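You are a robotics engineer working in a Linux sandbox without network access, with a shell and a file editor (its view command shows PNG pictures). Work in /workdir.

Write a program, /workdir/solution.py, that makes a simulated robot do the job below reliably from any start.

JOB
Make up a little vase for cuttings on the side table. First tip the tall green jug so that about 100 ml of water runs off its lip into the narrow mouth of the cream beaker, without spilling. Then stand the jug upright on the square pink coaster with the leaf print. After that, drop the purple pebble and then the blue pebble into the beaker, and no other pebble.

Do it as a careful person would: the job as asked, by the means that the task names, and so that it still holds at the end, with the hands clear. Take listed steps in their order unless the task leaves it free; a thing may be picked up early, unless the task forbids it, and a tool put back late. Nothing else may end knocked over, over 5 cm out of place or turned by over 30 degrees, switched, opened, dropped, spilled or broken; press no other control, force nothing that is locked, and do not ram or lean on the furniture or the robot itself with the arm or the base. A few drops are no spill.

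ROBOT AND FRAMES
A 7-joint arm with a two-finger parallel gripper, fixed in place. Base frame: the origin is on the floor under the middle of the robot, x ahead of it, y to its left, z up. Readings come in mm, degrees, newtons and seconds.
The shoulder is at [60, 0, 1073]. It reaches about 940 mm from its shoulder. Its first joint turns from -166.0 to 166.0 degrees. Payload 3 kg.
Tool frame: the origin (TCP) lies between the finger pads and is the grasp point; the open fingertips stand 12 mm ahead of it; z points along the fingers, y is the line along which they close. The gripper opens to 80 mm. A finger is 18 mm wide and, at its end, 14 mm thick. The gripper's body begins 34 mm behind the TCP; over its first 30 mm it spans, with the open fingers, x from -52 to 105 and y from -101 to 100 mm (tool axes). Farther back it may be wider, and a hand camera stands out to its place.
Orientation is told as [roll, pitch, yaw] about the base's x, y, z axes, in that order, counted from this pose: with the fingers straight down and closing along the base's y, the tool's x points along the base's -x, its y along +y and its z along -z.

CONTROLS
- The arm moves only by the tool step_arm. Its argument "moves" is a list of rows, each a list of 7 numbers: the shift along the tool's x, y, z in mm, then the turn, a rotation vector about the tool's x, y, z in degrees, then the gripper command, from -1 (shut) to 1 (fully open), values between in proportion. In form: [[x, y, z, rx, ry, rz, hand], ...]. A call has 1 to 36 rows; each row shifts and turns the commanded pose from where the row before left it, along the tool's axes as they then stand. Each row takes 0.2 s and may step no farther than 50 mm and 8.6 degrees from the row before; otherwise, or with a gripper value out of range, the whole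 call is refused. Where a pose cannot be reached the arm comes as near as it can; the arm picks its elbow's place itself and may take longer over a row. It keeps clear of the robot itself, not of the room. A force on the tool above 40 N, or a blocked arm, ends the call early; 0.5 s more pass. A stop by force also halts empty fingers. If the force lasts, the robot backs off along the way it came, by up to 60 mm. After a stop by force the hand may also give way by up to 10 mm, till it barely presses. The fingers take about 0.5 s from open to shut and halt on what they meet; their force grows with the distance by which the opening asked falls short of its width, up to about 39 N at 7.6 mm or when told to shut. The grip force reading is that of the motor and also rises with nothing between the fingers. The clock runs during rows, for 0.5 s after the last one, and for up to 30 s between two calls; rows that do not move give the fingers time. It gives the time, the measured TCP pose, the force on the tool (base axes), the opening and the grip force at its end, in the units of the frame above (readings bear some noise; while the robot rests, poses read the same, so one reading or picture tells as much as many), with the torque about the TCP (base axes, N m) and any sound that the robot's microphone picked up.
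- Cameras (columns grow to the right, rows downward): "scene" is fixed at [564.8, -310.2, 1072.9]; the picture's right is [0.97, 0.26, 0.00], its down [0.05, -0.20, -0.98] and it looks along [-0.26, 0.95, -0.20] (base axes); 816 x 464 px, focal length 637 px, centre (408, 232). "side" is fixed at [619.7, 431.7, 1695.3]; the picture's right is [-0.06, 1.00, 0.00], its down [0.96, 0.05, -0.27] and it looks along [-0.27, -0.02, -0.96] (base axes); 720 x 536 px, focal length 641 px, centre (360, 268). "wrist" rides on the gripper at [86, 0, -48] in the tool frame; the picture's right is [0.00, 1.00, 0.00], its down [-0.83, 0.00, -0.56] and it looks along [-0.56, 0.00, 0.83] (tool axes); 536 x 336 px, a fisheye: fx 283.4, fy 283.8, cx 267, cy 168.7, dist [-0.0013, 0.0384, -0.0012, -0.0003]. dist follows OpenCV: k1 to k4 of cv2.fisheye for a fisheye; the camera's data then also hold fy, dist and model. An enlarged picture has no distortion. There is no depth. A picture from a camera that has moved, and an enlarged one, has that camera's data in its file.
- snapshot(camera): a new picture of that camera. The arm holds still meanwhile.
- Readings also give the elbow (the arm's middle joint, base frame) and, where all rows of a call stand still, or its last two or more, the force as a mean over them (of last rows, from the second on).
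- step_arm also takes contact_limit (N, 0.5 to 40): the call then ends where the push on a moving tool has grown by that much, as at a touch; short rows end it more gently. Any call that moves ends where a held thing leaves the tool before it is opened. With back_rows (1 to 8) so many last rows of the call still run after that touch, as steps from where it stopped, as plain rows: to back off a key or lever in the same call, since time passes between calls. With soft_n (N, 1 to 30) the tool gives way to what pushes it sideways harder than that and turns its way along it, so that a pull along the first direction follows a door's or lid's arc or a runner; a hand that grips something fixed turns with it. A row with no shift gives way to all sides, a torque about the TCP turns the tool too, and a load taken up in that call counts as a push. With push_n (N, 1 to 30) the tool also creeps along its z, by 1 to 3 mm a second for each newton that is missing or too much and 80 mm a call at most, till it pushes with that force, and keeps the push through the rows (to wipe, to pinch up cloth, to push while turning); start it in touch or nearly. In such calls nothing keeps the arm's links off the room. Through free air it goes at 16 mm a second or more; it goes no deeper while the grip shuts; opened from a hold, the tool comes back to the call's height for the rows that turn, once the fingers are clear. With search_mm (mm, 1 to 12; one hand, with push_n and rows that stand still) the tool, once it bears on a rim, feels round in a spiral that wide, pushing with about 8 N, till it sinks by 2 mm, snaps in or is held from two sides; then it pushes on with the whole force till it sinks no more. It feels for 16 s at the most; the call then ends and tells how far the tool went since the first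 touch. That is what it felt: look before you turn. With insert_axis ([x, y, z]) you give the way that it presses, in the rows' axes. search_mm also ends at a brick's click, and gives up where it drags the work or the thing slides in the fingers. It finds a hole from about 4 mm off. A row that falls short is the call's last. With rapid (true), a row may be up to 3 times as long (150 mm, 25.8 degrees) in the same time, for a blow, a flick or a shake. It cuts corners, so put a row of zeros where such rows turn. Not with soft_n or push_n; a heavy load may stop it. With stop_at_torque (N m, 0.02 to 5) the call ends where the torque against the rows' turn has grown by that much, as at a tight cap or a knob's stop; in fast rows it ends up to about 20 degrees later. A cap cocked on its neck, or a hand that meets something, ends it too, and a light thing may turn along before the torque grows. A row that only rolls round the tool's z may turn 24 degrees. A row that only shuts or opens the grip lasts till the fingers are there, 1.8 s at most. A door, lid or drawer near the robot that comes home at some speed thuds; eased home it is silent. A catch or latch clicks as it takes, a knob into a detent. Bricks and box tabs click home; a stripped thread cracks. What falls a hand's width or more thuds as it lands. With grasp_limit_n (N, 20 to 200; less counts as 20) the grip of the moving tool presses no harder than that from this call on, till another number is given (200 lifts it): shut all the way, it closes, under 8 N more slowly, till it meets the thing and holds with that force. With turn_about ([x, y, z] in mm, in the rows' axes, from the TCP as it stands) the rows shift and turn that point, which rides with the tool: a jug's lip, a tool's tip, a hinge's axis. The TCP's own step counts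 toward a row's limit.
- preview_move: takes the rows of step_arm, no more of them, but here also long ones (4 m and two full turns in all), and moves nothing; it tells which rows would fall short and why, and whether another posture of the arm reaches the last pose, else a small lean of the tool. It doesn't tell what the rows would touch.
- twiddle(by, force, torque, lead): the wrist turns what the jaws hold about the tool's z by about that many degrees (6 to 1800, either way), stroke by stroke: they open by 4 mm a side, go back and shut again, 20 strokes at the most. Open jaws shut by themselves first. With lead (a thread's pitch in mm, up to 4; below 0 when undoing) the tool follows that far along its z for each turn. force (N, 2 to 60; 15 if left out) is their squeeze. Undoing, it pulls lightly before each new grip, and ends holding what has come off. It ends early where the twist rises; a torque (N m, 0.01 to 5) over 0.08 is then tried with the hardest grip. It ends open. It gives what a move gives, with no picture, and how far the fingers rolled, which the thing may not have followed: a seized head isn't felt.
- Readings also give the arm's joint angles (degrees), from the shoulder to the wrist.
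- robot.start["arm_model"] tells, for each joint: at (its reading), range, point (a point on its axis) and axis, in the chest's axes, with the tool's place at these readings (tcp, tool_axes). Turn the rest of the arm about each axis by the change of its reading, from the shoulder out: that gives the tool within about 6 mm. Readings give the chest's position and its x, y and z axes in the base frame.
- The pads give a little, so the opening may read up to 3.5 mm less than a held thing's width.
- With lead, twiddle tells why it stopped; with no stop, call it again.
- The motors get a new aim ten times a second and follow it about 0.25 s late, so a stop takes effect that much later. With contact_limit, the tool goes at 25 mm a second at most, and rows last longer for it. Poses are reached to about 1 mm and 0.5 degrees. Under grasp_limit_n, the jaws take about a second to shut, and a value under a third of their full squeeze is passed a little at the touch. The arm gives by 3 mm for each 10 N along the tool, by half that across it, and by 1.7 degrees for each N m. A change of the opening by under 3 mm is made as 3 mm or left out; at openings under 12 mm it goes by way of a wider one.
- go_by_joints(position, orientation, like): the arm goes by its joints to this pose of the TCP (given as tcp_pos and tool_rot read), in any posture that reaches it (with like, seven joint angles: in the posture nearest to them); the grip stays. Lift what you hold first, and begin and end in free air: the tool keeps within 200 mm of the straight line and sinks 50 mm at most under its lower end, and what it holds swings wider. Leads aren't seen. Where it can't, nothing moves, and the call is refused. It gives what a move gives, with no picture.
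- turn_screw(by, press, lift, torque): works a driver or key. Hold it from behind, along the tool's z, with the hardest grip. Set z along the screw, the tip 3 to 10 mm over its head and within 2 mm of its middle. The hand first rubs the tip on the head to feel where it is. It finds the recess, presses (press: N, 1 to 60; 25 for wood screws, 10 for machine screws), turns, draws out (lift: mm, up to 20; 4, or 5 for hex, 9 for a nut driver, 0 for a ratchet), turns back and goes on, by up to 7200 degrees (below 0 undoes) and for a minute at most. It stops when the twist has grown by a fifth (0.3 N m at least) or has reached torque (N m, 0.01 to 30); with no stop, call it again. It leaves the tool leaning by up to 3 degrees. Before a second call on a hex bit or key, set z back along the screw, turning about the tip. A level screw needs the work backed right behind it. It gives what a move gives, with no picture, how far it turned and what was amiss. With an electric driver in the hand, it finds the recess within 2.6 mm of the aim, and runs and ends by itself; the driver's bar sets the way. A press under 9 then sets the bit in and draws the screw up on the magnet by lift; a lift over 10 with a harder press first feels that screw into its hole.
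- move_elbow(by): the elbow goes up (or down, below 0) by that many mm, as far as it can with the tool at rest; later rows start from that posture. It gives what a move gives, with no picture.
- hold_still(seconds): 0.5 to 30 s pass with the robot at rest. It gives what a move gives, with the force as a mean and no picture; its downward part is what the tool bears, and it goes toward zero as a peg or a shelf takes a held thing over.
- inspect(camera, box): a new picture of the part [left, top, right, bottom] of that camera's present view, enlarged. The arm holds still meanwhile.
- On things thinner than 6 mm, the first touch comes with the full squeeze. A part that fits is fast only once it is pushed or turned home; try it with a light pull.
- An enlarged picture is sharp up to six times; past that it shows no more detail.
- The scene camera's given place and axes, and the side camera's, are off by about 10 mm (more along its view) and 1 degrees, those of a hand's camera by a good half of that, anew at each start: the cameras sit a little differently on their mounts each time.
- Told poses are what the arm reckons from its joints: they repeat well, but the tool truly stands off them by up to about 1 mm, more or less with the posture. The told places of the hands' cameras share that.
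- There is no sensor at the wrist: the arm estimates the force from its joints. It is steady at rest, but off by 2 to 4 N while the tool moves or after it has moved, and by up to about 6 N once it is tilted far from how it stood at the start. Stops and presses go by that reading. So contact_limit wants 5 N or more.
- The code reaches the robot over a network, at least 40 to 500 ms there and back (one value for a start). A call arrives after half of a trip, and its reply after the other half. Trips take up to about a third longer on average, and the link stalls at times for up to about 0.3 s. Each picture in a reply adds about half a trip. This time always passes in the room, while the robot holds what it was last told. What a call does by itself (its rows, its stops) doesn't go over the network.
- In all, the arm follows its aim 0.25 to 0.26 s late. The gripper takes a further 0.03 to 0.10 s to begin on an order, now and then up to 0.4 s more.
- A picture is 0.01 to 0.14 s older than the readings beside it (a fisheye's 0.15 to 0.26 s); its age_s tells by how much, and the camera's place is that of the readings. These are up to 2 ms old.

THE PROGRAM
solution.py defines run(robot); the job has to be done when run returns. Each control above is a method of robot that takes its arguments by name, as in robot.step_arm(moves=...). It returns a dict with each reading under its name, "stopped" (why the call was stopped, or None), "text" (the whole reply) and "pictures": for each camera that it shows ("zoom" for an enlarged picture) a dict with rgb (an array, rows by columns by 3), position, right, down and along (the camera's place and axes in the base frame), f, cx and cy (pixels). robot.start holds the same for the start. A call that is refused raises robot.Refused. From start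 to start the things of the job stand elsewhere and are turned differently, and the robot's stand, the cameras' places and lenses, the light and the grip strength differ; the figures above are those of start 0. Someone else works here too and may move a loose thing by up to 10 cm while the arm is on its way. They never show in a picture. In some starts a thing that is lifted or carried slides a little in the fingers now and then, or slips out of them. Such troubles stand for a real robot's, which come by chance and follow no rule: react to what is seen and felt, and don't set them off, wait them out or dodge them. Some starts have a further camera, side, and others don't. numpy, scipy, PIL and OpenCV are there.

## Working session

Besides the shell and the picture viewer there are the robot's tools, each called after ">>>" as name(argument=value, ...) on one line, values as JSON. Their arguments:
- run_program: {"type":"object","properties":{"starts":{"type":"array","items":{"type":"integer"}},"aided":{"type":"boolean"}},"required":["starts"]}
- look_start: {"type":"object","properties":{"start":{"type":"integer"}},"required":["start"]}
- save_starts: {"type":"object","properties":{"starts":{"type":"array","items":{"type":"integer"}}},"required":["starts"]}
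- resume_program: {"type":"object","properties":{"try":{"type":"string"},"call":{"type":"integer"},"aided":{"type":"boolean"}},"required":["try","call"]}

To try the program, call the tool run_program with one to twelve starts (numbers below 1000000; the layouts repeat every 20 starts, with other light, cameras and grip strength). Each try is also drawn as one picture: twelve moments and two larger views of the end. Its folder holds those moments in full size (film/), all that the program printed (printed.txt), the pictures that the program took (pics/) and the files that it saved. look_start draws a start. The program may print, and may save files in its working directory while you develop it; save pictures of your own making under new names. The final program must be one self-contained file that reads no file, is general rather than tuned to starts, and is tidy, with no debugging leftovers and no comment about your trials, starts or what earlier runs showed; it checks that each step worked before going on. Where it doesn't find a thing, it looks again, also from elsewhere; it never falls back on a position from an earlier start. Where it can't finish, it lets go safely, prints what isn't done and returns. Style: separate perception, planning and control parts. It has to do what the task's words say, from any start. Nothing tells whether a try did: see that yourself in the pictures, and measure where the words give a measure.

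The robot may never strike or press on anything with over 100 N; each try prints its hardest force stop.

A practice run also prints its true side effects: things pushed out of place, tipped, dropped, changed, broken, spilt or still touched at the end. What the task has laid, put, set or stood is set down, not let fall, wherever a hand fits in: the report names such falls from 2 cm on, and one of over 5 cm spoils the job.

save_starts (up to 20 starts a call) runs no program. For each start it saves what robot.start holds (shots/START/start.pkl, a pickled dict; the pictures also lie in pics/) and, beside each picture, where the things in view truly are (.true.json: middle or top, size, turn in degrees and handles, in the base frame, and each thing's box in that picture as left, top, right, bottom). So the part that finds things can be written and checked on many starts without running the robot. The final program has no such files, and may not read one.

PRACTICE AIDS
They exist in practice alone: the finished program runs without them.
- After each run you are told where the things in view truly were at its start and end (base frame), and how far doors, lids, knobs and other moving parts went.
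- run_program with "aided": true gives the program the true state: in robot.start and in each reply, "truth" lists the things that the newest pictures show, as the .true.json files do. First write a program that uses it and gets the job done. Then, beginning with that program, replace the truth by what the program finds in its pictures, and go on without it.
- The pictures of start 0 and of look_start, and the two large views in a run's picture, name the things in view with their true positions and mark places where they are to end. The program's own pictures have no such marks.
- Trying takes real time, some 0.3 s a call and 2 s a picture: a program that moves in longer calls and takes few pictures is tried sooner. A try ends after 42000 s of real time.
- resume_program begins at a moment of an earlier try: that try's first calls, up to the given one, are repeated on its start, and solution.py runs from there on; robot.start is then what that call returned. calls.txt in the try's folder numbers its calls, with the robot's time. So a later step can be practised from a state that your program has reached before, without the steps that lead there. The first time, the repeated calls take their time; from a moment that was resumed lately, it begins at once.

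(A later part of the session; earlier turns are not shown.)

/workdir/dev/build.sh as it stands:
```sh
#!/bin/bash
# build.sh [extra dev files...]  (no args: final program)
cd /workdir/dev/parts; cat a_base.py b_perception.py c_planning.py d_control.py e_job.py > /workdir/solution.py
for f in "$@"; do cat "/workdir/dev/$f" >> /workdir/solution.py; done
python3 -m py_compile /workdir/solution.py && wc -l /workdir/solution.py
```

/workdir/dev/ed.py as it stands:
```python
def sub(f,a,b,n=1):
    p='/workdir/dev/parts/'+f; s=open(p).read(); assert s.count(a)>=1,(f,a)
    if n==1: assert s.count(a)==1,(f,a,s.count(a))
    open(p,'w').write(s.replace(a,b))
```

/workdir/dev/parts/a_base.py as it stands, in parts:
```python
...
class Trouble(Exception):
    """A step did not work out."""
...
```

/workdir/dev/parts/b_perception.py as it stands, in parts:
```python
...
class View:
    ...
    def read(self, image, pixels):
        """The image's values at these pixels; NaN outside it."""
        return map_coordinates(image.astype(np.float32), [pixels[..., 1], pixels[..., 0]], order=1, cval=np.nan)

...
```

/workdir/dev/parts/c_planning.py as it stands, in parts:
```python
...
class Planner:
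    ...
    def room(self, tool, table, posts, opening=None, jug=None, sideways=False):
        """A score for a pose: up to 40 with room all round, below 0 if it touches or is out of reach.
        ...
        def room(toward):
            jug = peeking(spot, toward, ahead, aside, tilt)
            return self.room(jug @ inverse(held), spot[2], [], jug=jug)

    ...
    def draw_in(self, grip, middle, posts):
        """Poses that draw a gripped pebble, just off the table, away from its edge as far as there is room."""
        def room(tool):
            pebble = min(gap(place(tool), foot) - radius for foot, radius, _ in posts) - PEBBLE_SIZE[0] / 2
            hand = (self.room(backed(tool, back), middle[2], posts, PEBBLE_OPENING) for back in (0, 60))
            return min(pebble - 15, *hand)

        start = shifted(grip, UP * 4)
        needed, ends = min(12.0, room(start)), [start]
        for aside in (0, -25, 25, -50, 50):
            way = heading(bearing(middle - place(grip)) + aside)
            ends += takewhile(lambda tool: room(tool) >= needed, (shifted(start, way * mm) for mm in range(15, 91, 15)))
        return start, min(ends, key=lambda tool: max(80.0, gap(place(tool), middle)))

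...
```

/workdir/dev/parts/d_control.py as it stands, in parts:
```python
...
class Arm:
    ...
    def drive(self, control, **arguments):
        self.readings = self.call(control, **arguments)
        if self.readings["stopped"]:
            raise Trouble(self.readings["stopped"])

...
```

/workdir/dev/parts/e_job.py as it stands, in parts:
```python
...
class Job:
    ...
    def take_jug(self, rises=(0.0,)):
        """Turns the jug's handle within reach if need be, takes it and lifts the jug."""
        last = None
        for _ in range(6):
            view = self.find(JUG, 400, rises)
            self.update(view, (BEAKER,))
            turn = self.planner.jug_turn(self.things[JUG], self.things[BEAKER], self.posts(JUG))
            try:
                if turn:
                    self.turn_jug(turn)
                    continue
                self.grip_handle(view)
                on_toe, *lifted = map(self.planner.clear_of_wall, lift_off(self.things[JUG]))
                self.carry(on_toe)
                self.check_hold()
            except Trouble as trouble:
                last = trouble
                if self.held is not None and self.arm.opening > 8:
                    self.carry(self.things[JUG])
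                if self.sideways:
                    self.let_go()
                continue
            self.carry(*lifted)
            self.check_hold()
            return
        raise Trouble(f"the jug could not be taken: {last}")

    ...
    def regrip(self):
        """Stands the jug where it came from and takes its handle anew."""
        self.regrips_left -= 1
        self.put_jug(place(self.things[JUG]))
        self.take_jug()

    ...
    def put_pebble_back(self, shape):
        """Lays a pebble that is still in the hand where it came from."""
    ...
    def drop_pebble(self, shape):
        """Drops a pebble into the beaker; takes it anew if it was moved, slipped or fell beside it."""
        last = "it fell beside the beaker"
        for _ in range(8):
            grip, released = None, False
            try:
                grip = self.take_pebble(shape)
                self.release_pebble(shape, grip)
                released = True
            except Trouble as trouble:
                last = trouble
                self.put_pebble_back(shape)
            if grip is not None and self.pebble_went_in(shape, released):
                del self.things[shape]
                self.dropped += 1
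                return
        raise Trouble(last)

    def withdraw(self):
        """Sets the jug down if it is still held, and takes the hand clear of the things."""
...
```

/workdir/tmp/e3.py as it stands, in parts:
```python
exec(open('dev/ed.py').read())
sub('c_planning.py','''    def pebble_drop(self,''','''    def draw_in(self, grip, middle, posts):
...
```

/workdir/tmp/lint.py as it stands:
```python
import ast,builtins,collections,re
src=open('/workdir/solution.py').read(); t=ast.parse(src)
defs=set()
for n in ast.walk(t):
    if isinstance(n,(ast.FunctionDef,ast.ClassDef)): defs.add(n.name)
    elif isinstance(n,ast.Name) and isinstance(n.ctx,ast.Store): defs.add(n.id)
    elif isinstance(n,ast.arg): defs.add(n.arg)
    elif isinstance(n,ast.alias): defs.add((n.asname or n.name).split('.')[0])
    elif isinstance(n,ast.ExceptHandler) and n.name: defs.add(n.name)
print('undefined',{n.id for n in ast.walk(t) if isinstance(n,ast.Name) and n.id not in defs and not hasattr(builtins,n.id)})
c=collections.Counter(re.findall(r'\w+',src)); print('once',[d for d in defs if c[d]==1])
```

```bash
cd /workdir && cat > tmp/e4.py <<'E'
exec(open('dev/ed.py').read())
sub('c_planning.py','needed, ends = min(12.0, room(start)), [start]','needed, ends = np.clip(room(start), 4, 12), [start]')
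sub('e_job.py','''        self.regrips_left -= 1
''','''        print("The jug has slid in the fingers; taking it anew.")
        self.regrips_left -= 1
''')
sub('e_job.py','''        last = "it fell beside the beaker"
        for _ in range(8):
''','''        for _ in range(7):
''')
sub('e_job.py','''                last = trouble
                self.put_pebble_back(shape)
''','''                print(f"Trouble with the {shape.name}: {trouble}.")
                self.put_pebble_back(shape)
''')
sub('e_job.py','''                return
        raise Trouble(last)
''','''                return
        raise Trouble(f"the {shape.name} could not be brought into the beaker")
''')
sub('e_job.py','''        last = None
        for _ in range(6):
''','''        for _ in range(6):
''')
sub('e_job.py','''                last = trouble
                if self.held''','''                print(f"Trouble with the jug: {trouble}.")
                if self.held''')
sub('e_job.py','''raise Trouble(f"the jug could not be taken: {last}")''','''raise Trouble("the jug could not be taken")''')
sub('d_control.py','''raise Trouble(self.readings["stopped"])''','''raise Trouble(self.readings["stopped"].split(";")[0])''')
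E
python3 tmp/e4.py; python3 tmp/b10.py | cut -c1-700; echo; dev/build.sh; python3 tmp/lint.py; cat dev/parts/b_perception.py
```

```text
5>80(75) 302blue 0.1s | 16>74(74) 310purp 0.2s | 18>29(15) 310blue 0.1s | 20>76(59) 419purp 0.1s | 23>72(89) 58blue 0.2s | 26>86(59) 314purp 0.2s | 27>43(29) 314blue 0.1s | 27>80(90) 40purp 0.1s | 28>101(75) 313purp 0.1s | 28>103(75) 48blue 0.2s | 29>52(29) 315blue 0.1s | 29>71(44) 419blue 0.1s | 30>71(89) 51blue 0.1s | 32>44(15) 40blue 0.1s | 36>80(45) 51blue 0.1s | 40>83(90) 417purp 0.1s | 43>93(60) 49blue 0.2s | 45>97(89) 43blue 0.1s | 46>85(60) 418purp 0.1s | 48>92(44) 58blue 0.2s | 50>50(0) 47purp 0.0s | 50>50(0) 312purp 0.1s | 51>64(90) 406blue 0.1s | 56>86(29) 58purp 0.1s | 58>124(90) 45blue 0.2s | 73>117(44) 301purp 0.2s | 73>134(90) 405blue 0.2s | 84>84(0) 57purp 0.0s | 84>98(14) 31

1652 /workdir/solution.py
undefined set()
once ['GREY']
# ---------------------------------------------------------------------------------------------
# Perception
# ---------------------------------------------------------------------------------------------

MAP_STEP = 2.0
FLOOR_SHADE = 3.7  # how far the dark of the jug's floor reaches up its wall
WOOD_TINT = np.array([0.10, -0.11])  # redness and blueness of the table in white light


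class View:
    """A picture and the camera that took it; `camera` is the told pose until it is corrected."""

    def __init__(self, picture, tool=None, cast=(0.0, 0.0)):
        self.rgb = picture["rgb"].astype(np.float32)
        axes = Rotation.from_matrix(np.column_stack([picture[key] for key in ("right", "down", "along")]))
        self.camera = self.told = pose(axes.as_matrix(), np.array(picture["position"], dtype=float))
        self.tool = tool
        self.focal = np.array([picture["f"], picture.get("fy", picture["f"])])
        self.centre = np.array([picture["cx"], picture["cy"]])
        self.fisheye = np.r_[picture["dist"][::-1], 1.0] if picture.get("model") == "fisheye" else None
        red, green, blue = np.moveaxis(self.rgb, -1, 0)
        self.light = (red + green + blue) / 3
        self.redness = np.log((red + 8) / (green + 8)) - cast[0]
        self.blueness = np.log((blue + 8) / (green + 8)) - cast[1]

    def pixels(self, local):
        """Columns and rows of points in the camera's frame."""
        if self.fisheye is None:
            return self.centre + self.focal * local[..., :2] / np.maximum(local[..., 2:], 1e-3)
        off_axis = np.linalg.norm(local[..., :2], axis=-1, keepdims=True) + 1e-9
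        angle = np.arctan2(off_axis, local[..., 2:])
        return self.centre + self.focal * local[..., :2] / off_axis * angle * np.polyval(self.fisheye, angle ** 2)

    def project(self, points):
        return self.pixels(apply(inverse(self.camera), points))

    def read(self, image, pixels):
        """The image's values at these pixels; NaN outside it."""
        return map_coordinates(image.astype(np.float32), [pixels[..., 1], pixels[..., 0]], order=1, cval=np.nan)

    def at(self, image, points):
        return self.read(image, self.project(points))

    def box(self, point, radius):
        """The part of the picture that shows a ball round a point."""
        half = radius * self.focal[0] / np.linalg.norm(point - place(self.camera))
        corners = np.clip(self.project(point) + [[-half], [half]], 0, self.light.shape[::-1])
        return [int(v) for v in corners.ravel()]


def level_grid(middle, reach, step=MAP_STEP):
    """Points on a level square round `middle`: a picture read at them is a map seen from above."""
    steps = np.arange(-reach, reach + step / 2, step)
    return middle + steps[:, None, None] * LEFT + steps[None, :, None] * AHEAD


def ring(radius, z, count):
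    """Points of a level circle, and the directions along it."""
    angles = np.arange(count) * 360.0 / count
    return heading(angles) * radius + UP * z, heading(angles + 90)


def along_path(corners, step):
    """Points along a line of straight pieces, clear of its corners, and the directions along it."""
    points, directions = [], []
    for start, end in zip(corners, corners[1:]):
        count = max(1, int(np.linalg.norm(end - start) / step))
        points.append(start + np.outer((np.arange(count) + 0.5) / count, end - start))
        directions.append(np.tile(unit(end - start), (count, 1)))
    return np.vstack(points), np.vstack(directions)


class Shape:
    """The looks of a thing, in its own frame.

    `mask(view)` is an image that is high on the thing, `tone(view)` one in which its edge is measured.
    `top()` gives points and outward directions of the level outline, `height` above the table, by which
    it is searched for at the turns `yaws`. `outline(eye)` gives the points of its outline as seen from
    an eye, the directions along it and those outward across it.
    """
    yaws, reaches = [0.0], (5, 3, 2)

    def plausible(self, view, thing):
        return True


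class JugShape(Shape):
    name, height = "green jug", JUG_HEIGHT
    handle = np.insert(JUG_HANDLE, 1, 0.0, axis=1)

    def mask(self, view):
        return np.clip((0.02 - view.redness) / 0.1, 0, 1)

    def tone(self, view):
        return view.rgb[..., 1] - view.rgb[..., 0]

    def top(self):
        points, _ = ring(JUG_WALL[-1, 0], 0, 48)
        return points, unit(points)

    def covers(self, eye, points):
        """Whether the jug's body lies on the lines of sight through these points."""
        rays = unit(points - eye)
        on_ray = points[:, None] + rays[:, None] * np.r_[-250:-20:5, -20:20:0.5, 20:250:5][:, None]
        wall = np.interp(on_ray[..., 2], JUG_WALL[:, 1], JUG_WALL[:, 0], left=-1, right=-1)
        return (np.hypot(on_ray[..., 0], on_ray[..., 1]) < wall).any(axis=1)

    def body_outline(self, eye):
        profile, slopes = along_path(np.insert(JUG_WALL, 1, 0.0, axis=1), 6)
        cosines = (profile[:, 0] + slopes[:, 0] / slopes[:, 2] * (eye[2] - profile[:, 2])) / (gap(eye, UP) + 1e-6)
        grazed = np.abs(cosines) < 0.98
        curves = [ring(radius, z, 72) for radius, z in JUG_WALL[[0, 1, 3]]]
        for side in (-1, 1):
            out = heading(bearing(eye) + side * np.degrees(np.arccos(cosines[grazed])))
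            curves.append([out * part[grazed, :1] + UP * part[grazed, 2:] for part in (profile, slopes)])
        points, along = (np.tile(np.vstack(part), (2, 1)) for part in zip(*curves))
        along[len(points) // 2:] *= -1
        across = unit(np.cross(along, points - eye))
        keep = self.covers(eye, points - 1.5 * across) & ~self.covers(eye, points + 0.7 * across)
        return points[keep], along[keep], across[keep]

    def handle_outline(self, eye):
        tube, along = (np.tile(part, (2, 1)) for part in along_path(self.handle, 4))
        along[len(tube) // 2:] *= -1
        across = unit(np.cross(along, tube - eye))
        beside = unit(tube + (HANDLE_RADIUS + 2) * across - eye)
        keep = np.linalg.norm(np.cross(beside[:, None], tube - eye), axis=-1).min(axis=1) > HANDLE_RADIUS + 1
        keep &= ~self.covers(eye, tube + (HANDLE_RADIUS + 4) * across) & ~self.covers(eye, tube)
        return (tube + HANDLE_RADIUS * across)[keep], along[keep], across[keep]

    def outline(self, eye):
        return tuple(np.vstack(parts) for parts in zip(self.body_outline(eye), self.handle_outline(eye)))

    def handle_seen(self, view, jug):
        """The jug, turned to where the picture shows its handle."""
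        tube, mask = along_path(self.handle, 6)[0], cv2.blur(self.mask(view), (5, 5))

        def score(turned):
            hidden = self.covers(apply(inverse(turned), place(view.camera)), tube)
            return np.where(hidden, 0.3, np.nan_to_num(view.at(mask, apply(turned, tube)))).mean()

        return max((standing(place(jug), yaw) for yaw in range(0, 360, 3)), key=score)


class BeakerShape(Shape):
    """Known by the edge between its bright rim and its darker inside."""
    name, height, reaches = "cream beaker", BEAKER_HEIGHT, (4, 3, 2)

    def mask(self, view):
        return np.log(view.light + 8) * 2.5

    def tone(self, view):
        return 0.4 * view.light

    def top(self):
        points, _ = ring(BEAKER_MOUTH, 0, 48)
        return points, -unit(points)

    def outline(self, eye):
        points, along = ring(BEAKER_MOUTH, BEAKER_HEIGHT, 60)
        return points, along, unit(np.cross(along, points - eye))

    def plausible(self, view, thing):
        rim = apply(thing, ring(BEAKER_MOUTH + 1.5, BEAKER_HEIGHT, 30)[0])
        return np.mean((np.abs(view.at(view.redness, rim) - 0.03) < 0.09) & (view.at(view.blueness, rim) < 0.02)) > 0.5


class CoasterShape(Shape):
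    name, height, yaws = "pink coaster", COASTER_HEIGHT, np.arange(0.0, 90.0, 5.0)
    border = along_path(heading(np.arange(45.0, 406.0, 90.0)) * COASTER_SIDE / np.sqrt(2), 7)

    def mask(self, view):
        return np.clip(np.minimum(view.redness - 0.12, view.blueness - 0.02) / 0.06, 0, 1)

    def tone(self, view):
        return (view.rgb[..., 0] + view.rgb[..., 2]) / 2 - view.rgb[..., 1]

    def top(self):
        points, along = self.border
        return points, np.cross(along, UP)

    def outline(self, eye):
        points, along = self.border
        points = points + UP * self.height
        return points, along, -unit(np.cross(along, points - eye))


class PebbleShape(Shape):
    """`hue` is the sign of the redness that comes with the pebble's blueness, or 0 for one without colour."""
    height, yaws, reaches = PEBBLE_SIZE[2] / 2, np.arange(0.0, 180.0, 15.0), (6, 4, 4)

    def __init__(self, colour, hue):
        self.name, self.hue = colour + " pebble", hue

    def vivid(self, view):
        return ((view.blueness > 0.16) & (view.redness < 0.9 * view.blueness) & (view.light > 60)).astype(np.float32)

    def mask(self, view):
        vivid = self.vivid(view)
        amount, red = (cv2.GaussianBlur(part.astype(np.float32), (0, 0), 7) for part in (vivid, vivid * view.redness))
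        if self.hue == 0:
            return np.clip((view.blueness - view.redness + 0.17) / 0.08, 0, 1) * (amount < 0.01)
        return np.clip((view.blueness + 0.06) / 0.15, 0, 1) * (amount > 0.02) * (self.hue * (red - 0.01 * amount) > 0)

    def tone(self, view):
        return 150 * (view.blueness - 0.6 * view.redness * (self.hue <= 0))

    def top(self):
        points, _ = ring(1.0, 0, 32)
        return points * PEBBLE_SIZE / 2, unit(points / PEBBLE_SIZE)

    def outline(self, eye):
        half, middle = PEBBLE_SIZE / 2, UP * self.height
        axes = axes_from((eye - middle) / half, AHEAD)
        points, along = (part @ axes.T * half for part in ring(1.0, 0, 32))
        return points + middle, unit(along), -unit(np.cross(along, points + middle - eye))

    def plausible(self, view, thing):
        """It has its colour, and there is wood round it."""
        coloured = np.nan_to_num(view.at(self.vivid(view), level_grid(place(thing) + UP * self.height, 10))).mean()
        around = apply(thing, ring(27, 0, 60)[0])
        tints = np.column_stack([view.at(view.redness, around), view.at(view.blueness, around)])
        light = view.at(view.light, around)
        wood = (np.abs(tints - WOOD_TINT) < 0.1).all(axis=1) & (np.abs(light - np.roll(light, 1)) < 0.06 * light)
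        return wood.mean() > 0.4 and (self.hue == 0 or coloured > 0.15)


JUG, BEAKER, COASTER = JugShape(), BeakerShape(), CoasterShape()
PEBBLES = PURPLE, BLUE, GREY = PebbleShape("purple", 1), PebbleShape("blue", -1), PebbleShape("grey", 0)


def search(view, shape, middle, reach):
    """The pose of a standing shape within `reach` of `middle` whose top fits best, and a score up to 1."""
    margin = 36
    grid = level_grid(middle + UP * shape.height, reach + margin * MAP_STEP)
    flat = cv2.GaussianBlur(view.at(shape.mask(view), grid), (5, 5), 0.9)
    slopes = np.nan_to_num(np.array(np.gradient(flat))[::-1])
    slopes /= np.hypot(np.linalg.norm(slopes, axis=0), 0.08)
    size, best, best_score = len(grid) - 2 * margin, None, -1.0
    for yaw in shape.yaws:
        points, across = (part @ spin(UP * yaw).T for part in shape.top())
        score = np.zeros((size, size))
        for (column, row), (x, y) in zip(np.rint(points[:, :2] / MAP_STEP).astype(int) + margin, across[:, :2]):
            part = slopes[:, row:row + size, column:column + size]
            score -= (x * part[0] + y * part[1]) / len(points)
        if score.max() > best_score:
            row, column = np.unravel_index(score.argmax(), score.shape)
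            best, best_score = standing(grid[row + margin, column + margin] - UP * shape.height, yaw), score.max()
    return best, best_score


def trace(view, shape, seen, reach):
    """Looks for edges within `reach` pixels of a shape's outline; `seen` is its pose in the camera's frame.

    Gives the outline's points that have an edge, for each the plane through the camera in which that
    edge lies (scaled so that distances from it come in pixels), and how many points were in view.
    """
    points, along, across = shape.outline(place(inverse(seen)))
    rays, along, across = unit(apply(seen, points)), along @ seen[:3, :3].T, across @ seen[:3, :3].T
    steps = np.arange(-reach - 2, reach + 2.1, 0.5)
    pixels = view.pixels(rays[:, None] + across[:, None] * steps[:, None] / view.focal[0])
    tones, masks = (view.read(image, pixels) for image in (shape.tone(view), shape.mask(view)))
    in_view = np.isfinite(tones).all(axis=1)
    fall = -2 * gaussian_filter1d(np.nan_to_num(tones), 1.5, axis=1, order=1)
    fitting = np.clip(-20 * gaussian_filter1d(np.nan_to_num(masks), 2.5, axis=1, order=1), 0, 1)
    index = 3 + (np.clip(fall, 0, 12) * fitting * np.exp(-0.5 * (steps / (reach + 1)) ** 2))[:, 3:-3].argmax(axis=1)
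    rows = np.arange(len(points))
    for _ in range(2):
        index = index - 1 + fall[rows[:, None], index[:, None] + [-1, 0, 1]].argmax(axis=1)
    before, peak, after = (fall[rows, index + step] for step in (-1, 0, 1))
    found = in_view & (peak > 2.0) & (peak >= np.maximum(before, after)) & (fitting[rows, index] > 0.3)
    offset = steps[index] + 0.25 * (after - before) / np.maximum(2 * peak - before - after, 1e-6)
    planes = unit(np.cross(along, rays + across * offset[:, None] / view.focal[0])) * view.focal[0]
    return points[found], planes[found], int(in_view.sum())


def fit(pairs, model, spreads, reaches, first=None):
    """Fits outlines to edges. `pairs` are (view, shape); `model(x)` gives each shape's pose in its camera's frame.

    The unknowns x are expected within `spreads` of zero. The edges are looked for once for each of
    `reaches`, the first time at the poses `first` if they are given. Gives x and, for each pair, the
    share of its outline that lies on an edge.
    """
    x, spreads = np.zeros(len(spreads)), np.array(spreads, dtype=float)

    def misses(values):
        return [(unit(apply(seen, points)) * planes).sum(axis=1)
                for seen, (points, planes, _) in zip(model(values), traces)]

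    for reach in reaches:
        traces = [trace(view, shape, seen, reach) for (view, shape), seen in zip(pairs, first or model(x))]
        first, miss = None, np.hstack(misses(x))
        slopes = np.column_stack([np.hstack(misses(x + step)) - miss for step in 0.01 * np.eye(len(x))]) / 0.01
        change = np.zeros(len(x))
        for scale in reach * np.array([4, 1, 0.5, 0.25, 0.25]):
            weighted = slopes.T / (1 + ((miss + slopes @ change) / scale) ** 2)
            change = -np.linalg.solve(weighted @ slopes + np.diag(spreads ** -2), weighted @ miss + x / spreads ** 2)
        x = x + change
    hits = [(np.abs(miss) < reaches[-1] / 1.4).sum() for miss in misses(x)]
    return x, [hit / max(count, 25) for hit, (_, _, count) in zip(hits, traces)]


def moved(thing, x, y, z, turn):
    return standing(place(thing) + [x, y, z], yaw_of(thing) + turn)


def refine(view, shape, thing, rise=0.01, reaches=None):
    """The pose of a standing thing near `thing` that fits the picture, and the share of its outline seen there."""
    x, (share,) = fit([(view, shape)], lambda x: [inverse(view.camera) @ moved(thing, *x)], [10, 10, rise, 5],
                      reaches or shape.reaches)
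    return moved(thing, *x), share


def locate(view, shape, near, reach, rises=(0.0,)):
    """A standing thing's pose within `reach` of the point `near`, or None; `rises` are heights to try."""
    thing, score = max((search(view, shape, near + UP * rise, reach) for rise in rises), key=lambda found: found[1])
    if score < 0.35:
        return None
    if shape is JUG:
        thing = JUG.handle_seen(view, thing)
    thing, share = refine(view, shape, thing, rise=20.0 if len(rises) > 1 else 0.01)
    return thing if share > 0.6 and shape.plausible(view, thing) else None


def spot_jug(view):
    """Roughly where the jug stands, by the size of the largest smooth green patch in a view from the side."""
    smooth = cv2.GaussianBlur(view.light, (0, 0), 1.0)
    grain = cv2.blur(np.abs(cv2.Laplacian(smooth, cv2.CV_32F)) / (smooth + 20), (7, 7))
    grey = (np.abs(view.redness) < 0.2) & (np.abs(view.redness + view.blueness) < 0.1) & (np.abs(view.light - 165) < 70)
    redness, blueness = (cv2.blur(tint - np.median(tint[grey]), (3, 3)) for tint in (view.redness, view.blueness))
    green = (redness < -0.08) & (blueness < -0.02) & (blueness > -0.3)
    count, labels, stats, _ = cv2.connectedComponentsWithStats(
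        cv2.erode((green & (grain < 0.012)).astype(np.uint8), np.ones((11, 11))))
    if count < 2 or stats[1:, cv2.CC_STAT_AREA].max() < 400:
        return None
    seed = (labels == 1 + stats[1:, cv2.CC_STAT_AREA].argmax()).astype(np.uint8)
    rows, columns = np.nonzero(cv2.dilate(seed, np.ones((25, 25))) & green)
    ray = np.r_[(np.array([columns.mean(), rows.mean()]) - view.centre) / view.focal, 1.0]
    depth = view.focal[0] * np.sqrt(JUG_SIDE_AREA * np.linalg.norm(ray) / len(rows))
    return apply(view.camera, ray * depth) - UP * 0.47 * JUG_HEIGHT


def colour_cast(view, middle):
    """How much redder and bluer than in white light the table looks round a point on it."""
    grid = level_grid(middle, 140)
    tints = np.stack([view.at(view.redness, grid), view.at(view.blueness, grid)], axis=-1).reshape(-1, 2) - WOOD_TINT
    wood = (np.abs(tints) < 0.12).all(axis=1)
    return np.median(tints[wood], axis=0) if wood.mean() > 0.1 else np.zeros(2)


class Mount:
    """How the hand's camera truly sits, compared with what the robot tells.

    `shift` and `turn` are in the tool's axes; `offset` lies between the told places of camera and tool.
    """

    def __init__(self, shift=np.zeros(3), turn=np.zeros(3), offset=np.zeros(3)):
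        self.shift, self.turn, self.offset = shift, turn, offset

    def camera(self, view):
        axes = view.tool[:3, :3]
        return pose(spin(axes @ self.turn) @ view.told[:3, :3], place(view.told) - self.offset + axes @ self.shift)


def calibrate(sightings):
    """Fits the camera's mount, the table's height and the things' poses to sightings (view, shape, pose, key).

    Sightings with the same key show a thing at the same place. Gives the mount, the poses by key, and
    the share of each sighting's outline that agrees.
    """
    views = {sighting[0] for sighting in sightings}
    terms = np.vstack([np.hstack([np.eye(3), view.tool[:3, :3]]) for view in views] + [0.3 * np.eye(6)[:3]])
    apart = np.hstack([place(view.told) - place(view.tool) for view in views] + [np.zeros(3)])
    offset = np.linalg.lstsq(terms, apart, rcond=None)[0][:3]
    guesses = {key: thing for _, _, thing, key in reversed(sightings)}
    table = np.median([place(thing)[2] for _, _, thing, _ in sightings])

    def unpack(x):
        things = {key: moved(thing, dx, dy, table + x[6] - place(thing)[2], turn)
                  for (key, thing), (dx, dy, turn) in zip(guesses.items(), x[7:].reshape(-1, 3))}
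        return Mount(x[:3], x[3:6], offset), things

    def model(x):
        mount, things = unpack(x)
        return [inverse(mount.camera(view)) @ things[key] for view, _, _, key in sightings]

    first = [inverse(view.camera) @ moved(thing, 0, 0, 0, 90 * round((yaw_of(guesses[key]) - yaw_of(thing)) / 90))
             for view, _, thing, key in sightings]
    spreads = [8] * 3 + [1] * 3 + [30] + [20, 20, 5] * len(guesses)
    x, shares = fit([sighting[:2] for sighting in sightings], model, spreads, (3, 4, 2, 2), first)
    return (*unpack(x), shares)


def held_jug(view, held):
    """The jug's pose in the tool's frame, near the pose `held`, and the share of its outline seen there.

    The jug turns about the pinch and slides between the pads, but cannot move across them.
    """
    def slipped(x):
        return pose(spin(x[:3]), x[3:]) @ held

    tool = inverse(view.camera) @ view.tool
    x, (share,) = fit([(view, JUG)], lambda x: [tool @ slipped(x)], [2, 2, 2, 4, 0.15, 4], (24, 14, 8, 4, 2, 2, 2))
    return slipped(x), share


def wall_edge(view, vessel, inside, image, levels):
    """The height among `levels` at which an image falls most on a vessel's inner wall, and by how much.

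    `inside` is the wall's profile. The edge is measured on the far side, where the eye sees it best.
    """
    eye = apply(inverse(vessel), place(view.camera))
    around = heading(bearing(-eye) + np.arange(-40.0, 40.0, 0.5))
    wall = around[:, None] * np.interp(levels, inside[:, 1], inside[:, 0])[:, None] + UP * levels[:, None]
    tones = view.at(image, apply(vessel, wall))
    for radius, z in inside[-2:]:
        crossing = wall + (eye - wall) * (z - wall[..., 2:]) / (eye[2] - wall[..., 2:])
        tones[(np.hypot(crossing[..., 0], crossing[..., 1]) > radius - 1) & (wall[..., 2] < z)] = np.nan
    step = levels[1] - levels[0]
    strips = tones.reshape(-1, 10, len(levels)).mean(axis=1)
    fall = np.nan_to_num(-gaussian_filter1d(strips, 0.6 / step, axis=1, order=1, mode="nearest") * 1.5 / step)
    overall = gaussian_filter1d(fall.mean(axis=0), 0.6 / step)
    close = fall * (np.abs(levels - levels[overall.argmax()]) < 3)
    clear = close.max(axis=1) >= 0.5 * np.median(close.max(axis=1))
    return trim_mean(levels[close.argmax(axis=1)][clear], 0.2), close.max(axis=1).mean()


def jug_fill(view, jug):
    """The water in the standing jug in ml, from the strip of wet wall above its dark floor, or None."""
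    floor, contrast = wall_edge(view, jug, JUG_INSIDE, -np.log(view.light), np.arange(-12.0, 20.0, 0.1))
    surface, wetness = wall_edge(view, jug, JUG_INSIDE, view.blueness, np.arange(floor + 6, floor + 50, 0.1))
    level = JUG_INSIDE[0, 1] + surface - floor + FLOOR_SHADE
    return volume(JUG_INSIDE, level) if min(contrast, 4 * wetness) > 0.03 else None


def beaker_fill(view, beaker):
    """The water in the beaker in ml, from an enlarged view into it, or None."""
    beaker, share = refine(view, BEAKER, beaker, reaches=(14, 8, 5))
    if share < 0.5:
        return None
    surface, wetness = wall_edge(view, beaker, BEAKER_INSIDE, view.blueness - view.redness, np.arange(10.0, 78.0, 0.1))
    return volume(BEAKER_INSIDE, surface) if wetness > 0.04 else 0.0



def sunk_pebbles(view, beaker):
    """Up to two pebbles under the beaker's water, by their colour and their glinting edges in an enlarged view.

    Gives for each its offset from the beaker's middle and whether it lies flat.
    """
    beaker, _ = refine(view, BEAKER, beaker, reaches=(14, 8, 5))
    grid = level_grid(np.zeros(3), 45, 0.5)
    out = np.linalg.norm(grid, axis=-1)
    light, tint = (np.nan_to_num(view.at(cv2.GaussianBlur(image, (0, 0), 1.0), place(beaker) + UP * 14 + grid))
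                   for image in (np.log(view.light + 8), view.redness + view.blueness))
    glint = cv2.GaussianBlur(np.clip((light - cv2.medianBlur(light, 5)) / 0.03, 0, 1) * (out < 33), (0, 0), 1.2)
    free, pebbles = out < 22, []

    def size(points, width, yaw):
        return np.linalg.norm(points @ spin(UP * yaw) / [PEBBLE_SIZE[0], width, 1], axis=-1) * 2

    def match(width, yaw):
        sizes = size(level_grid(np.zeros(3), 24, 0.5), width, yaw)
        edge, core, halo = (part / part.sum() for part in (abs(sizes - 1) < 0.04, sizes < 0.9, abs(sizes - 1.2) < 0.1))
        score = (cv2.filter2D(glint, -1, edge - halo) + cv2.filter2D(tint, -1, core - halo)) * free
        return score.max(), width, yaw, grid.reshape(-1, 3)[score.argmax()]

    for _ in range(2):
        score, width, yaw, offset = max((match(width, yaw) for width in (27, 24, 20) for yaw in range(0, 180, 10)),
                                        key=lambda found: found[0])
        if score < 0.17:
            break
        pebbles.append((offset, width == PEBBLE_SIZE[1]))
        sizes = size(grid - offset, width, yaw)
        glint, free = glint * (sizes > 1.15), free & (sizes > 0.8)
    return pebbles
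```

```bash
cd /workdir && python3 - <<'E'
import re
for p in ('a_base','b_perception','c_planning','d_control','e_job'):
    f=f'dev/parts/{p}.py'; s=open(f).read()
    s=re.sub(r'\n{4,}','\n\n\n',s).rstrip('\n')+('\n' if p=='e_job' else '\n\n\n')
    open(f,'w').write(s)
E
dev/build.sh; python3 tmp/lint.py; grep -n "open(\|pickle\|DEV\|truth" solution.py; cp solution.py tmp/clean1.py; md5sum solution.py
```

```text
1651 /workdir/solution.py
undefined set()
once ['GREY']
374e1c9556bafa0031e18e42dd231f87  solution.py
```

>>> run_program(starts=[500,501,503,505,508,510,511,512,513,514,515,516], aided=false)

```text
start 500: the program ran to its end; ended at 226 s after 157 calls; force stops 0; side effects: none; picture: runs/103_start500/film.png
truly, at the start (base frame, mm): enamel jug middle [512.0, 413.0, 805.0], turned 135.0 degrees; stoneware beaker middle [415.0, 521.0, 732.0], turned 84.0 degrees; printed coaster middle [647.0, 566.0, 692.0], turned -70.0 degrees; polished pebble middle [340.0, 421.0, 699.0], turned -94.0 degrees; polished pebble middle [286.0, 482.0, 699.0], turned 102.0 degrees
truly, at the end (base frame, mm): enamel jug middle [634.0, 544.0, 810.0], turned 148.0 degrees; stoneware beaker middle [415.0, 521.0, 732.0], turned 83.0 degrees; printed coaster middle [647.0, 566.0, 692.0], turned -70.0 degrees; polished pebble middle [419.0, 528.0, 703.0], turned -122.0 degrees; polished pebble middle [403.0, 505.0, 714.0], turned 141.0 degrees; polished pebble middle [460.0, 672.0, 699.0], turned -135.0 degrees; side table middle [489.0, 517.0, 347.0], turned -135.0 degrees
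The beaker holds about 93 ml.
The job is done.

start 501: the program ran to its end; ended at 270 s after 165 calls; force stops 0; side effects: none; picture: runs/103_start501/film.png
truly, at the start (base frame, mm): enamel jug middle [553.0, 357.0, 805.0], turned 115.0 degrees; stoneware beaker middle [458.0, 571.0, 732.0], turned -119.0 degrees; printed coaster middle [608.0, 614.0, 692.0], turned 57.0 degrees; polished pebble middle [387.0, 375.0, 699.0], turned -173.0 degrees; polished pebble middle [450.0, 461.0, 699.0], turned 169.0 degrees
truly, at the end (base frame, mm): enamel jug middle [597.0, 593.0, 810.0], turned 153.0 degrees; stoneware beaker middle [458.0, 571.0, 732.0], turned -119.0 degrees; printed coaster middle [608.0, 614.0, 692.0], turned 57.0 degrees; polished pebble middle [453.0, 575.0, 703.0], turned -179.0 degrees; polished pebble middle [440.0, 570.0, 720.0], turned 77.0 degrees; polished pebble middle [503.0, 644.0, 699.0], turned -135.0 degrees; side table middle [531.0, 489.0, 347.0], turned -135.0 degrees
The beaker holds about 104 ml.
The job is done.

start 503: the program ran to its end; ended at 243 s after 157 calls; force stops 0; side effects: none; picture: runs/103_start503/film.png
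truly, at the start (base frame, mm): enamel jug middle [693.0, -5.0, 805.0], turned 90.0 degrees; stoneware beaker middle [743.0, 200.0, 732.0], turned -45.0 degrees; printed coaster middle [887.0, 135.0, 692.0], turned -87.0 degrees; polished pebble middle [649.0, 95.0, 699.0], turned -22.0 degrees; polished pebble middle [640.0, 220.0, 699.0], turned 23.0 degrees
truly, at the end (base frame, mm): enamel jug middle [863.0, 123.0, 810.0], turned 114.0 degrees; stoneware beaker middle [743.0, 200.0, 732.0], turned -44.0 degrees; printed coaster middle [887.0, 135.0, 692.0], turned -87.0 degrees; polished pebble middle [748.0, 189.0, 703.0], turned -169.0 degrees; polished pebble middle [747.0, 214.0, 709.0], turned 8.0 degrees; polished pebble middle [840.0, 215.0, 699.0], turned 180.0 degrees; side table middle [750.0, 85.0, 347.0], turned 180.0 degrees
The beaker holds about 104 ml.
The job is done.

start 505: the program ran to its end; ended at 235 s after 158 calls; force stops 0; side effects: none; picture: runs/103_start505/film.png
truly, at the start (base frame, mm): enamel jug middle [461.0, 220.0, 805.0], turned 135.0 degrees; stoneware beaker middle [358.0, 421.0, 732.0], turned -144.0 degrees; printed coaster middle [597.0, 334.0, 692.0], turned 132.0 degrees; polished pebble middle [417.0, 359.0, 699.0], turned -55.0 degrees; polished pebble middle [276.0, 284.0, 699.0], turned 47.0 degrees; polished pebble middle [409.0, 479.0, 699.0], turned -135.0 degrees
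truly, at the end (base frame, mm): enamel jug middle [583.0, 310.0, 810.0], turned 151.0 degrees; stoneware beaker middle [358.0, 421.0, 732.0], turned -144.0 degrees; printed coaster middle [597.0, 334.0, 692.0], turned 132.0 degrees; polished pebble middle [362.0, 405.0, 709.0], turned 53.0 degrees; polished pebble middle [356.0, 437.0, 708.0], turned -39.0 degrees; polished pebble middle [409.0, 479.0, 699.0], turned -135.0 degrees
The beaker holds about 91 ml.
The job is done.

start 508: the program ran to its end; ended at 269 s after 187 calls; force stops 0; side effects: none; picture: runs/103_start508/film.png
truly, at the start (base frame, mm): enamel jug middle [644.0, 404.0, 805.0], turned 135.0 degrees; stoneware beaker middle [475.0, 543.0, 732.0], turned -115.0 degrees; printed coaster middle [739.0, 534.0, 692.0], turned 142.0 degrees; polished pebble middle [577.0, 478.0, 699.0], turned -65.0 degrees; polished pebble middle [484.0, 400.0, 699.0], turned -2.0 degrees
truly, at the end (base frame, mm): enamel jug middle [721.0, 510.0, 810.0], turned 142.0 degrees; stoneware beaker middle [475.0, 543.0, 732.0], turned -115.0 degrees; printed coaster middle [739.0, 534.0, 692.0], turned 142.0 degrees; polished pebble middle [465.0, 549.0, 703.0], turned -95.0 degrees; polished pebble middle [480.0, 528.0, 710.0], turned 39.0 degrees; polished pebble middle [593.0, 663.0, 699.0], turned -135.0 degrees
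The beaker holds about 102 ml.
Trouble with the purple pebble: stopped in row 1: the held thing left the tool.
Trouble with the blue pebble: the blue pebble is not where it was.
The job is done.

start 510: the program ran to its end; ended at 214 s after 151 calls; force stops 0; side effects: none; picture: runs/103_start510/film.png
truly, at the start (base frame, mm): enamel jug middle [495.0, 254.0, 805.0], turned 135.0 degrees; stoneware beaker middle [366.0, 310.0, 732.0], turned -39.0 degrees; printed coaster middle [665.0, 375.0, 692.0], turned -6.0 degrees; polished pebble middle [419.0, 148.0, 699.0], turned -76.0 degrees; polished pebble middle [246.0, 327.0, 699.0], turned -93.0 degrees; polished pebble middle [443.0, 513.0, 699.0], turned -135.0 degrees
truly, at the end (base frame, mm): enamel jug middle [648.0, 356.0, 810.0], turned 136.0 degrees; stoneware beaker middle [366.0, 310.0, 732.0], turned -39.0 degrees; printed coaster middle [665.0, 375.0, 692.0], turned -6.0 degrees; polished pebble middle [367.0, 310.0, 703.0], turned -46.0 degrees; polished pebble middle [386.0, 302.0, 721.0], turned -118.0 degrees; polished pebble middle [443.0, 513.0, 699.0], turned -135.0 degrees; side table middle [471.0, 358.0, 347.0], turned -135.0 degrees
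The beaker holds about 92 ml.
Trouble with the purple pebble: the purple pebble is not where it was.
The job is done.

start 511: the program ran to its end; ended at 244 s after 171 calls; force stops 0; side effects: spilled 15 ml or g; something was spilt; picture: runs/103_start511/film.png
truly, at the start (base frame, mm): enamel jug middle [511.0, 386.0, 805.0], turned -131.0 degrees; stoneware beaker middle [399.0, 522.0, 732.0], turned -167.0 degrees; printed coaster middle [618.0, 570.0, 692.0], turned -70.0 degrees; polished pebble middle [478.0, 580.0, 699.0], turned -137.0 degrees; polished pebble middle [310.0, 435.0, 699.0], turned 71.0 degrees
truly, at the end (base frame, mm): enamel jug middle [610.0, 543.0, 810.0], turned 165.0 degrees; stoneware beaker middle [398.0, 522.0, 732.0], turned -167.0 degrees; printed coaster middle [618.0, 570.0, 692.0], turned -70.0 degrees; polished pebble middle [411.0, 515.0, 706.0], turned -124.0 degrees; polished pebble middle [384.0, 524.0, 704.0], turned 74.0 degrees; polished pebble middle [450.0, 663.0, 699.0], turned -135.0 degrees; side table middle [479.0, 507.0, 347.0], turned -135.0 degrees
truly, parts that move: radiator valve turns from 0 (shut) to 270 (open) degrees: 0 at the start, 0 to 0 on the way, 0 at the end
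The beaker holds about 96 ml.
The job is done.

start 512: the program ran to its end; ended at 224 s after 158 calls; force stops 0; side effects: none; picture: runs/103_start512/film.png
truly, at the start (base frame, mm): enamel jug middle [625.0, 455.0, 805.0], turned 135.0 degrees; stoneware beaker middle [415.0, 571.0, 732.0], turned -165.0 degrees; printed coaster middle [701.0, 600.0, 692.0], turned 51.0 degrees; polished pebble middle [519.0, 659.0, 699.0], turned 49.0 degrees; polished pebble middle [555.0, 548.0, 699.0], turned 15.0 degrees
truly, at the end (base frame, mm): enamel jug middle [687.0, 577.0, 810.0], turned 147.0 degrees; stoneware beaker middle [415.0, 571.0, 732.0], turned -165.0 degrees; printed coaster middle [702.0, 600.0, 692.0], turned 51.0 degrees; polished pebble middle [402.0, 577.0, 706.0], turned 67.0 degrees; polished pebble middle [423.0, 564.0, 704.0], turned 95.0 degrees; polished pebble middle [573.0, 714.0, 699.0], turned -135.0 degrees; side table middle [601.0, 559.0, 347.0], turned -135.0 degrees
truly, parts that move: clip tuner button slides from 0 (shut) to 3 (open) mm: -0 at the start, -0 to -0 on the way, -0 at the end
The beaker holds about 94 ml.
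The job is done.

start 513: the program ran to its end; ended at 268 s after 171 calls; force stops 0; side effects: none; picture: runs/103_start513/film.png
truly, at the start (base frame, mm): enamel jug middle [674.0, 271.0, 805.0], turned -39.0 degrees; stoneware beaker middle [496.0, 408.0, 732.0], turned -67.0 degrees; printed coaster middle [731.0, 529.0, 692.0], turned 141.0 degrees; polished pebble middle [530.0, 289.0, 699.0], turned -83.0 degrees; polished pebble middle [595.0, 396.0, 699.0], turned -140.0 degrees
truly, at the end (base frame, mm): enamel jug middle [715.0, 505.0, 810.0], turned 141.0 degrees; stoneware beaker middle [496.0, 408.0, 732.0], turned -67.0 degrees; printed coaster middle [732.0, 529.0, 692.0], turned 141.0 degrees; polished pebble middle [493.0, 408.0, 703.0], turned -69.0 degrees; polished pebble middle [506.0, 393.0, 718.0], turned -155.0 degrees; polished pebble middle [616.0, 572.0, 699.0], turned -135.0 degrees; side table middle [644.0, 417.0, 347.0], turned -135.0 degrees
The beaker holds about 103 ml.
The job is done.

start 514: the program ran to its end; ended at 256 s after 171 calls; force stops 0; side effects: none; picture: runs/103_start514/film.png
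truly, at the start (base frame, mm): enamel jug middle [532.0, 436.0, 805.0], turned -45.0 degrees; stoneware beaker middle [455.0, 583.0, 732.0], turned -3.0 degrees; printed coaster middle [698.0, 593.0, 692.0], turned -133.0 degrees; polished pebble middle [365.0, 447.0, 699.0], turned 32.0 degrees; polished pebble middle [324.0, 585.0, 699.0], turned 119.0 degrees
truly, at the end (base frame, mm): enamel jug middle [684.0, 573.0, 810.0], turned 148.0 degrees; stoneware beaker middle [455.0, 583.0, 732.0], turned -3.0 degrees; printed coaster middle [698.0, 593.0, 692.0], turned -133.0 degrees; polished pebble middle [449.0, 582.0, 703.0], turned 14.0 degrees; polished pebble middle [473.0, 586.0, 713.0], turned 107.0 degrees; polished pebble middle [477.0, 711.0, 699.0], turned -135.0 degrees; side table middle [505.0, 556.0, 347.0], turned -135.0 degrees
The beaker holds about 104 ml.
The job is done.

start 515: the program ran to its end; ended at 281 s after 166 calls; force stops 0; side effects: none; picture: runs/103_start515/film.png
truly, at the start (base frame, mm): enamel jug middle [509.0, 268.0, 805.0], turned 135.0 degrees; stoneware beaker middle [445.0, 385.0, 732.0], turned 125.0 degrees; printed coaster middle [656.0, 365.0, 692.0], turned -130.0 degrees; polished pebble middle [354.0, 344.0, 699.0], turned -15.0 degrees; polished pebble middle [301.0, 402.0, 699.0], turned -56.0 degrees; polished pebble middle [457.0, 527.0, 699.0], turned -135.0 degrees; side table middle [485.0, 372.0, 347.0], turned -135.0 degrees
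truly, at the end (base frame, mm): enamel jug middle [639.0, 347.0, 810.0], turned 136.0 degrees; stoneware beaker middle [445.0, 385.0, 732.0], turned 125.0 degrees; printed coaster middle [656.0, 365.0, 692.0], turned -130.0 degrees; polished pebble middle [448.0, 386.0, 703.0], turned 8.0 degrees; polished pebble middle [462.0, 384.0, 720.0], turned -91.0 degrees; polished pebble middle [457.0, 527.0, 699.0], turned -135.0 degrees; side table middle [485.0, 372.0, 347.0], turned -135.0 degrees
The beaker holds about 100 ml.
The job is done.

start 516: the program ran to its end; ended at 258 s after 175 calls; force stops 0; side effects: none; picture: runs/103_start516/film.png
truly, at the start (base frame, mm): enamel jug middle [600.0, 268.0, 805.0], turned -28.0 degrees; stoneware beaker middle [475.0, 475.0, 732.0], turned -136.0 degrees; printed coaster middle [731.0, 480.0, 692.0], turned -179.0 degrees; polished pebble middle [573.0, 422.0, 699.0], turned 61.0 degrees; polished pebble middle [368.0, 397.0, 699.0], turned -68.0 degrees
truly, at the end (base frame, mm): enamel jug middle [714.0, 459.0, 810.0], turned 139.0 degrees; stoneware beaker middle [475.0, 475.0, 732.0], turned -136.0 degrees; printed coaster middle [731.0, 480.0, 692.0], turned -179.0 degrees; polished pebble middle [477.0, 478.0, 703.0], turned 68.0 degrees; polished pebble middle [480.0, 493.0, 719.0], turned -27.0 degrees; polished pebble middle [568.0, 569.0, 699.0], turned -135.0 degrees; side table middle [597.0, 413.0, 347.0], turned -135.0 degrees
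The beaker holds about 114 ml.
The job is done.
```

```bash
cd /workdir; ls runs/103_start511/pics | grep -c png; ls runs/103_start511/pics | grep zoom | grep png; cat > tmp/z1.py <<'E'
import sys,glob,cv2,numpy as np
from PIL import Image
rows=[]
for d in sorted(glob.glob('/workdir/runs/'+sys.argv[1])):
    fs=sorted(glob.glob(d+'/pics/*zoom*.png'))[-3:]
    ims=[cv2.resize(np.array(Image.open(f).convert('RGB')),(260,260),interpolation=cv2.INTER_AREA) for f in fs]
    cv2.putText(ims[0],d.split('start')[1],(5,22),0,0.8,(255,0,0),2)
    rows.append(np.hstack(ims))
rows+=[np.zeros_like(rows[0])]*(len(rows)%2)
Image.fromarray(np.vstack([np.hstack(rows[i:i+2]) for i in range(0,len(rows),2)])).save('/workdir/tmp/m.png')
E
python3 tmp/z1.py '103*'
```

```text
54
027_zoom.png
081_zoom.png
102_zoom.png
123_zoom.png
173_zoom.png
199_zoom.png
```

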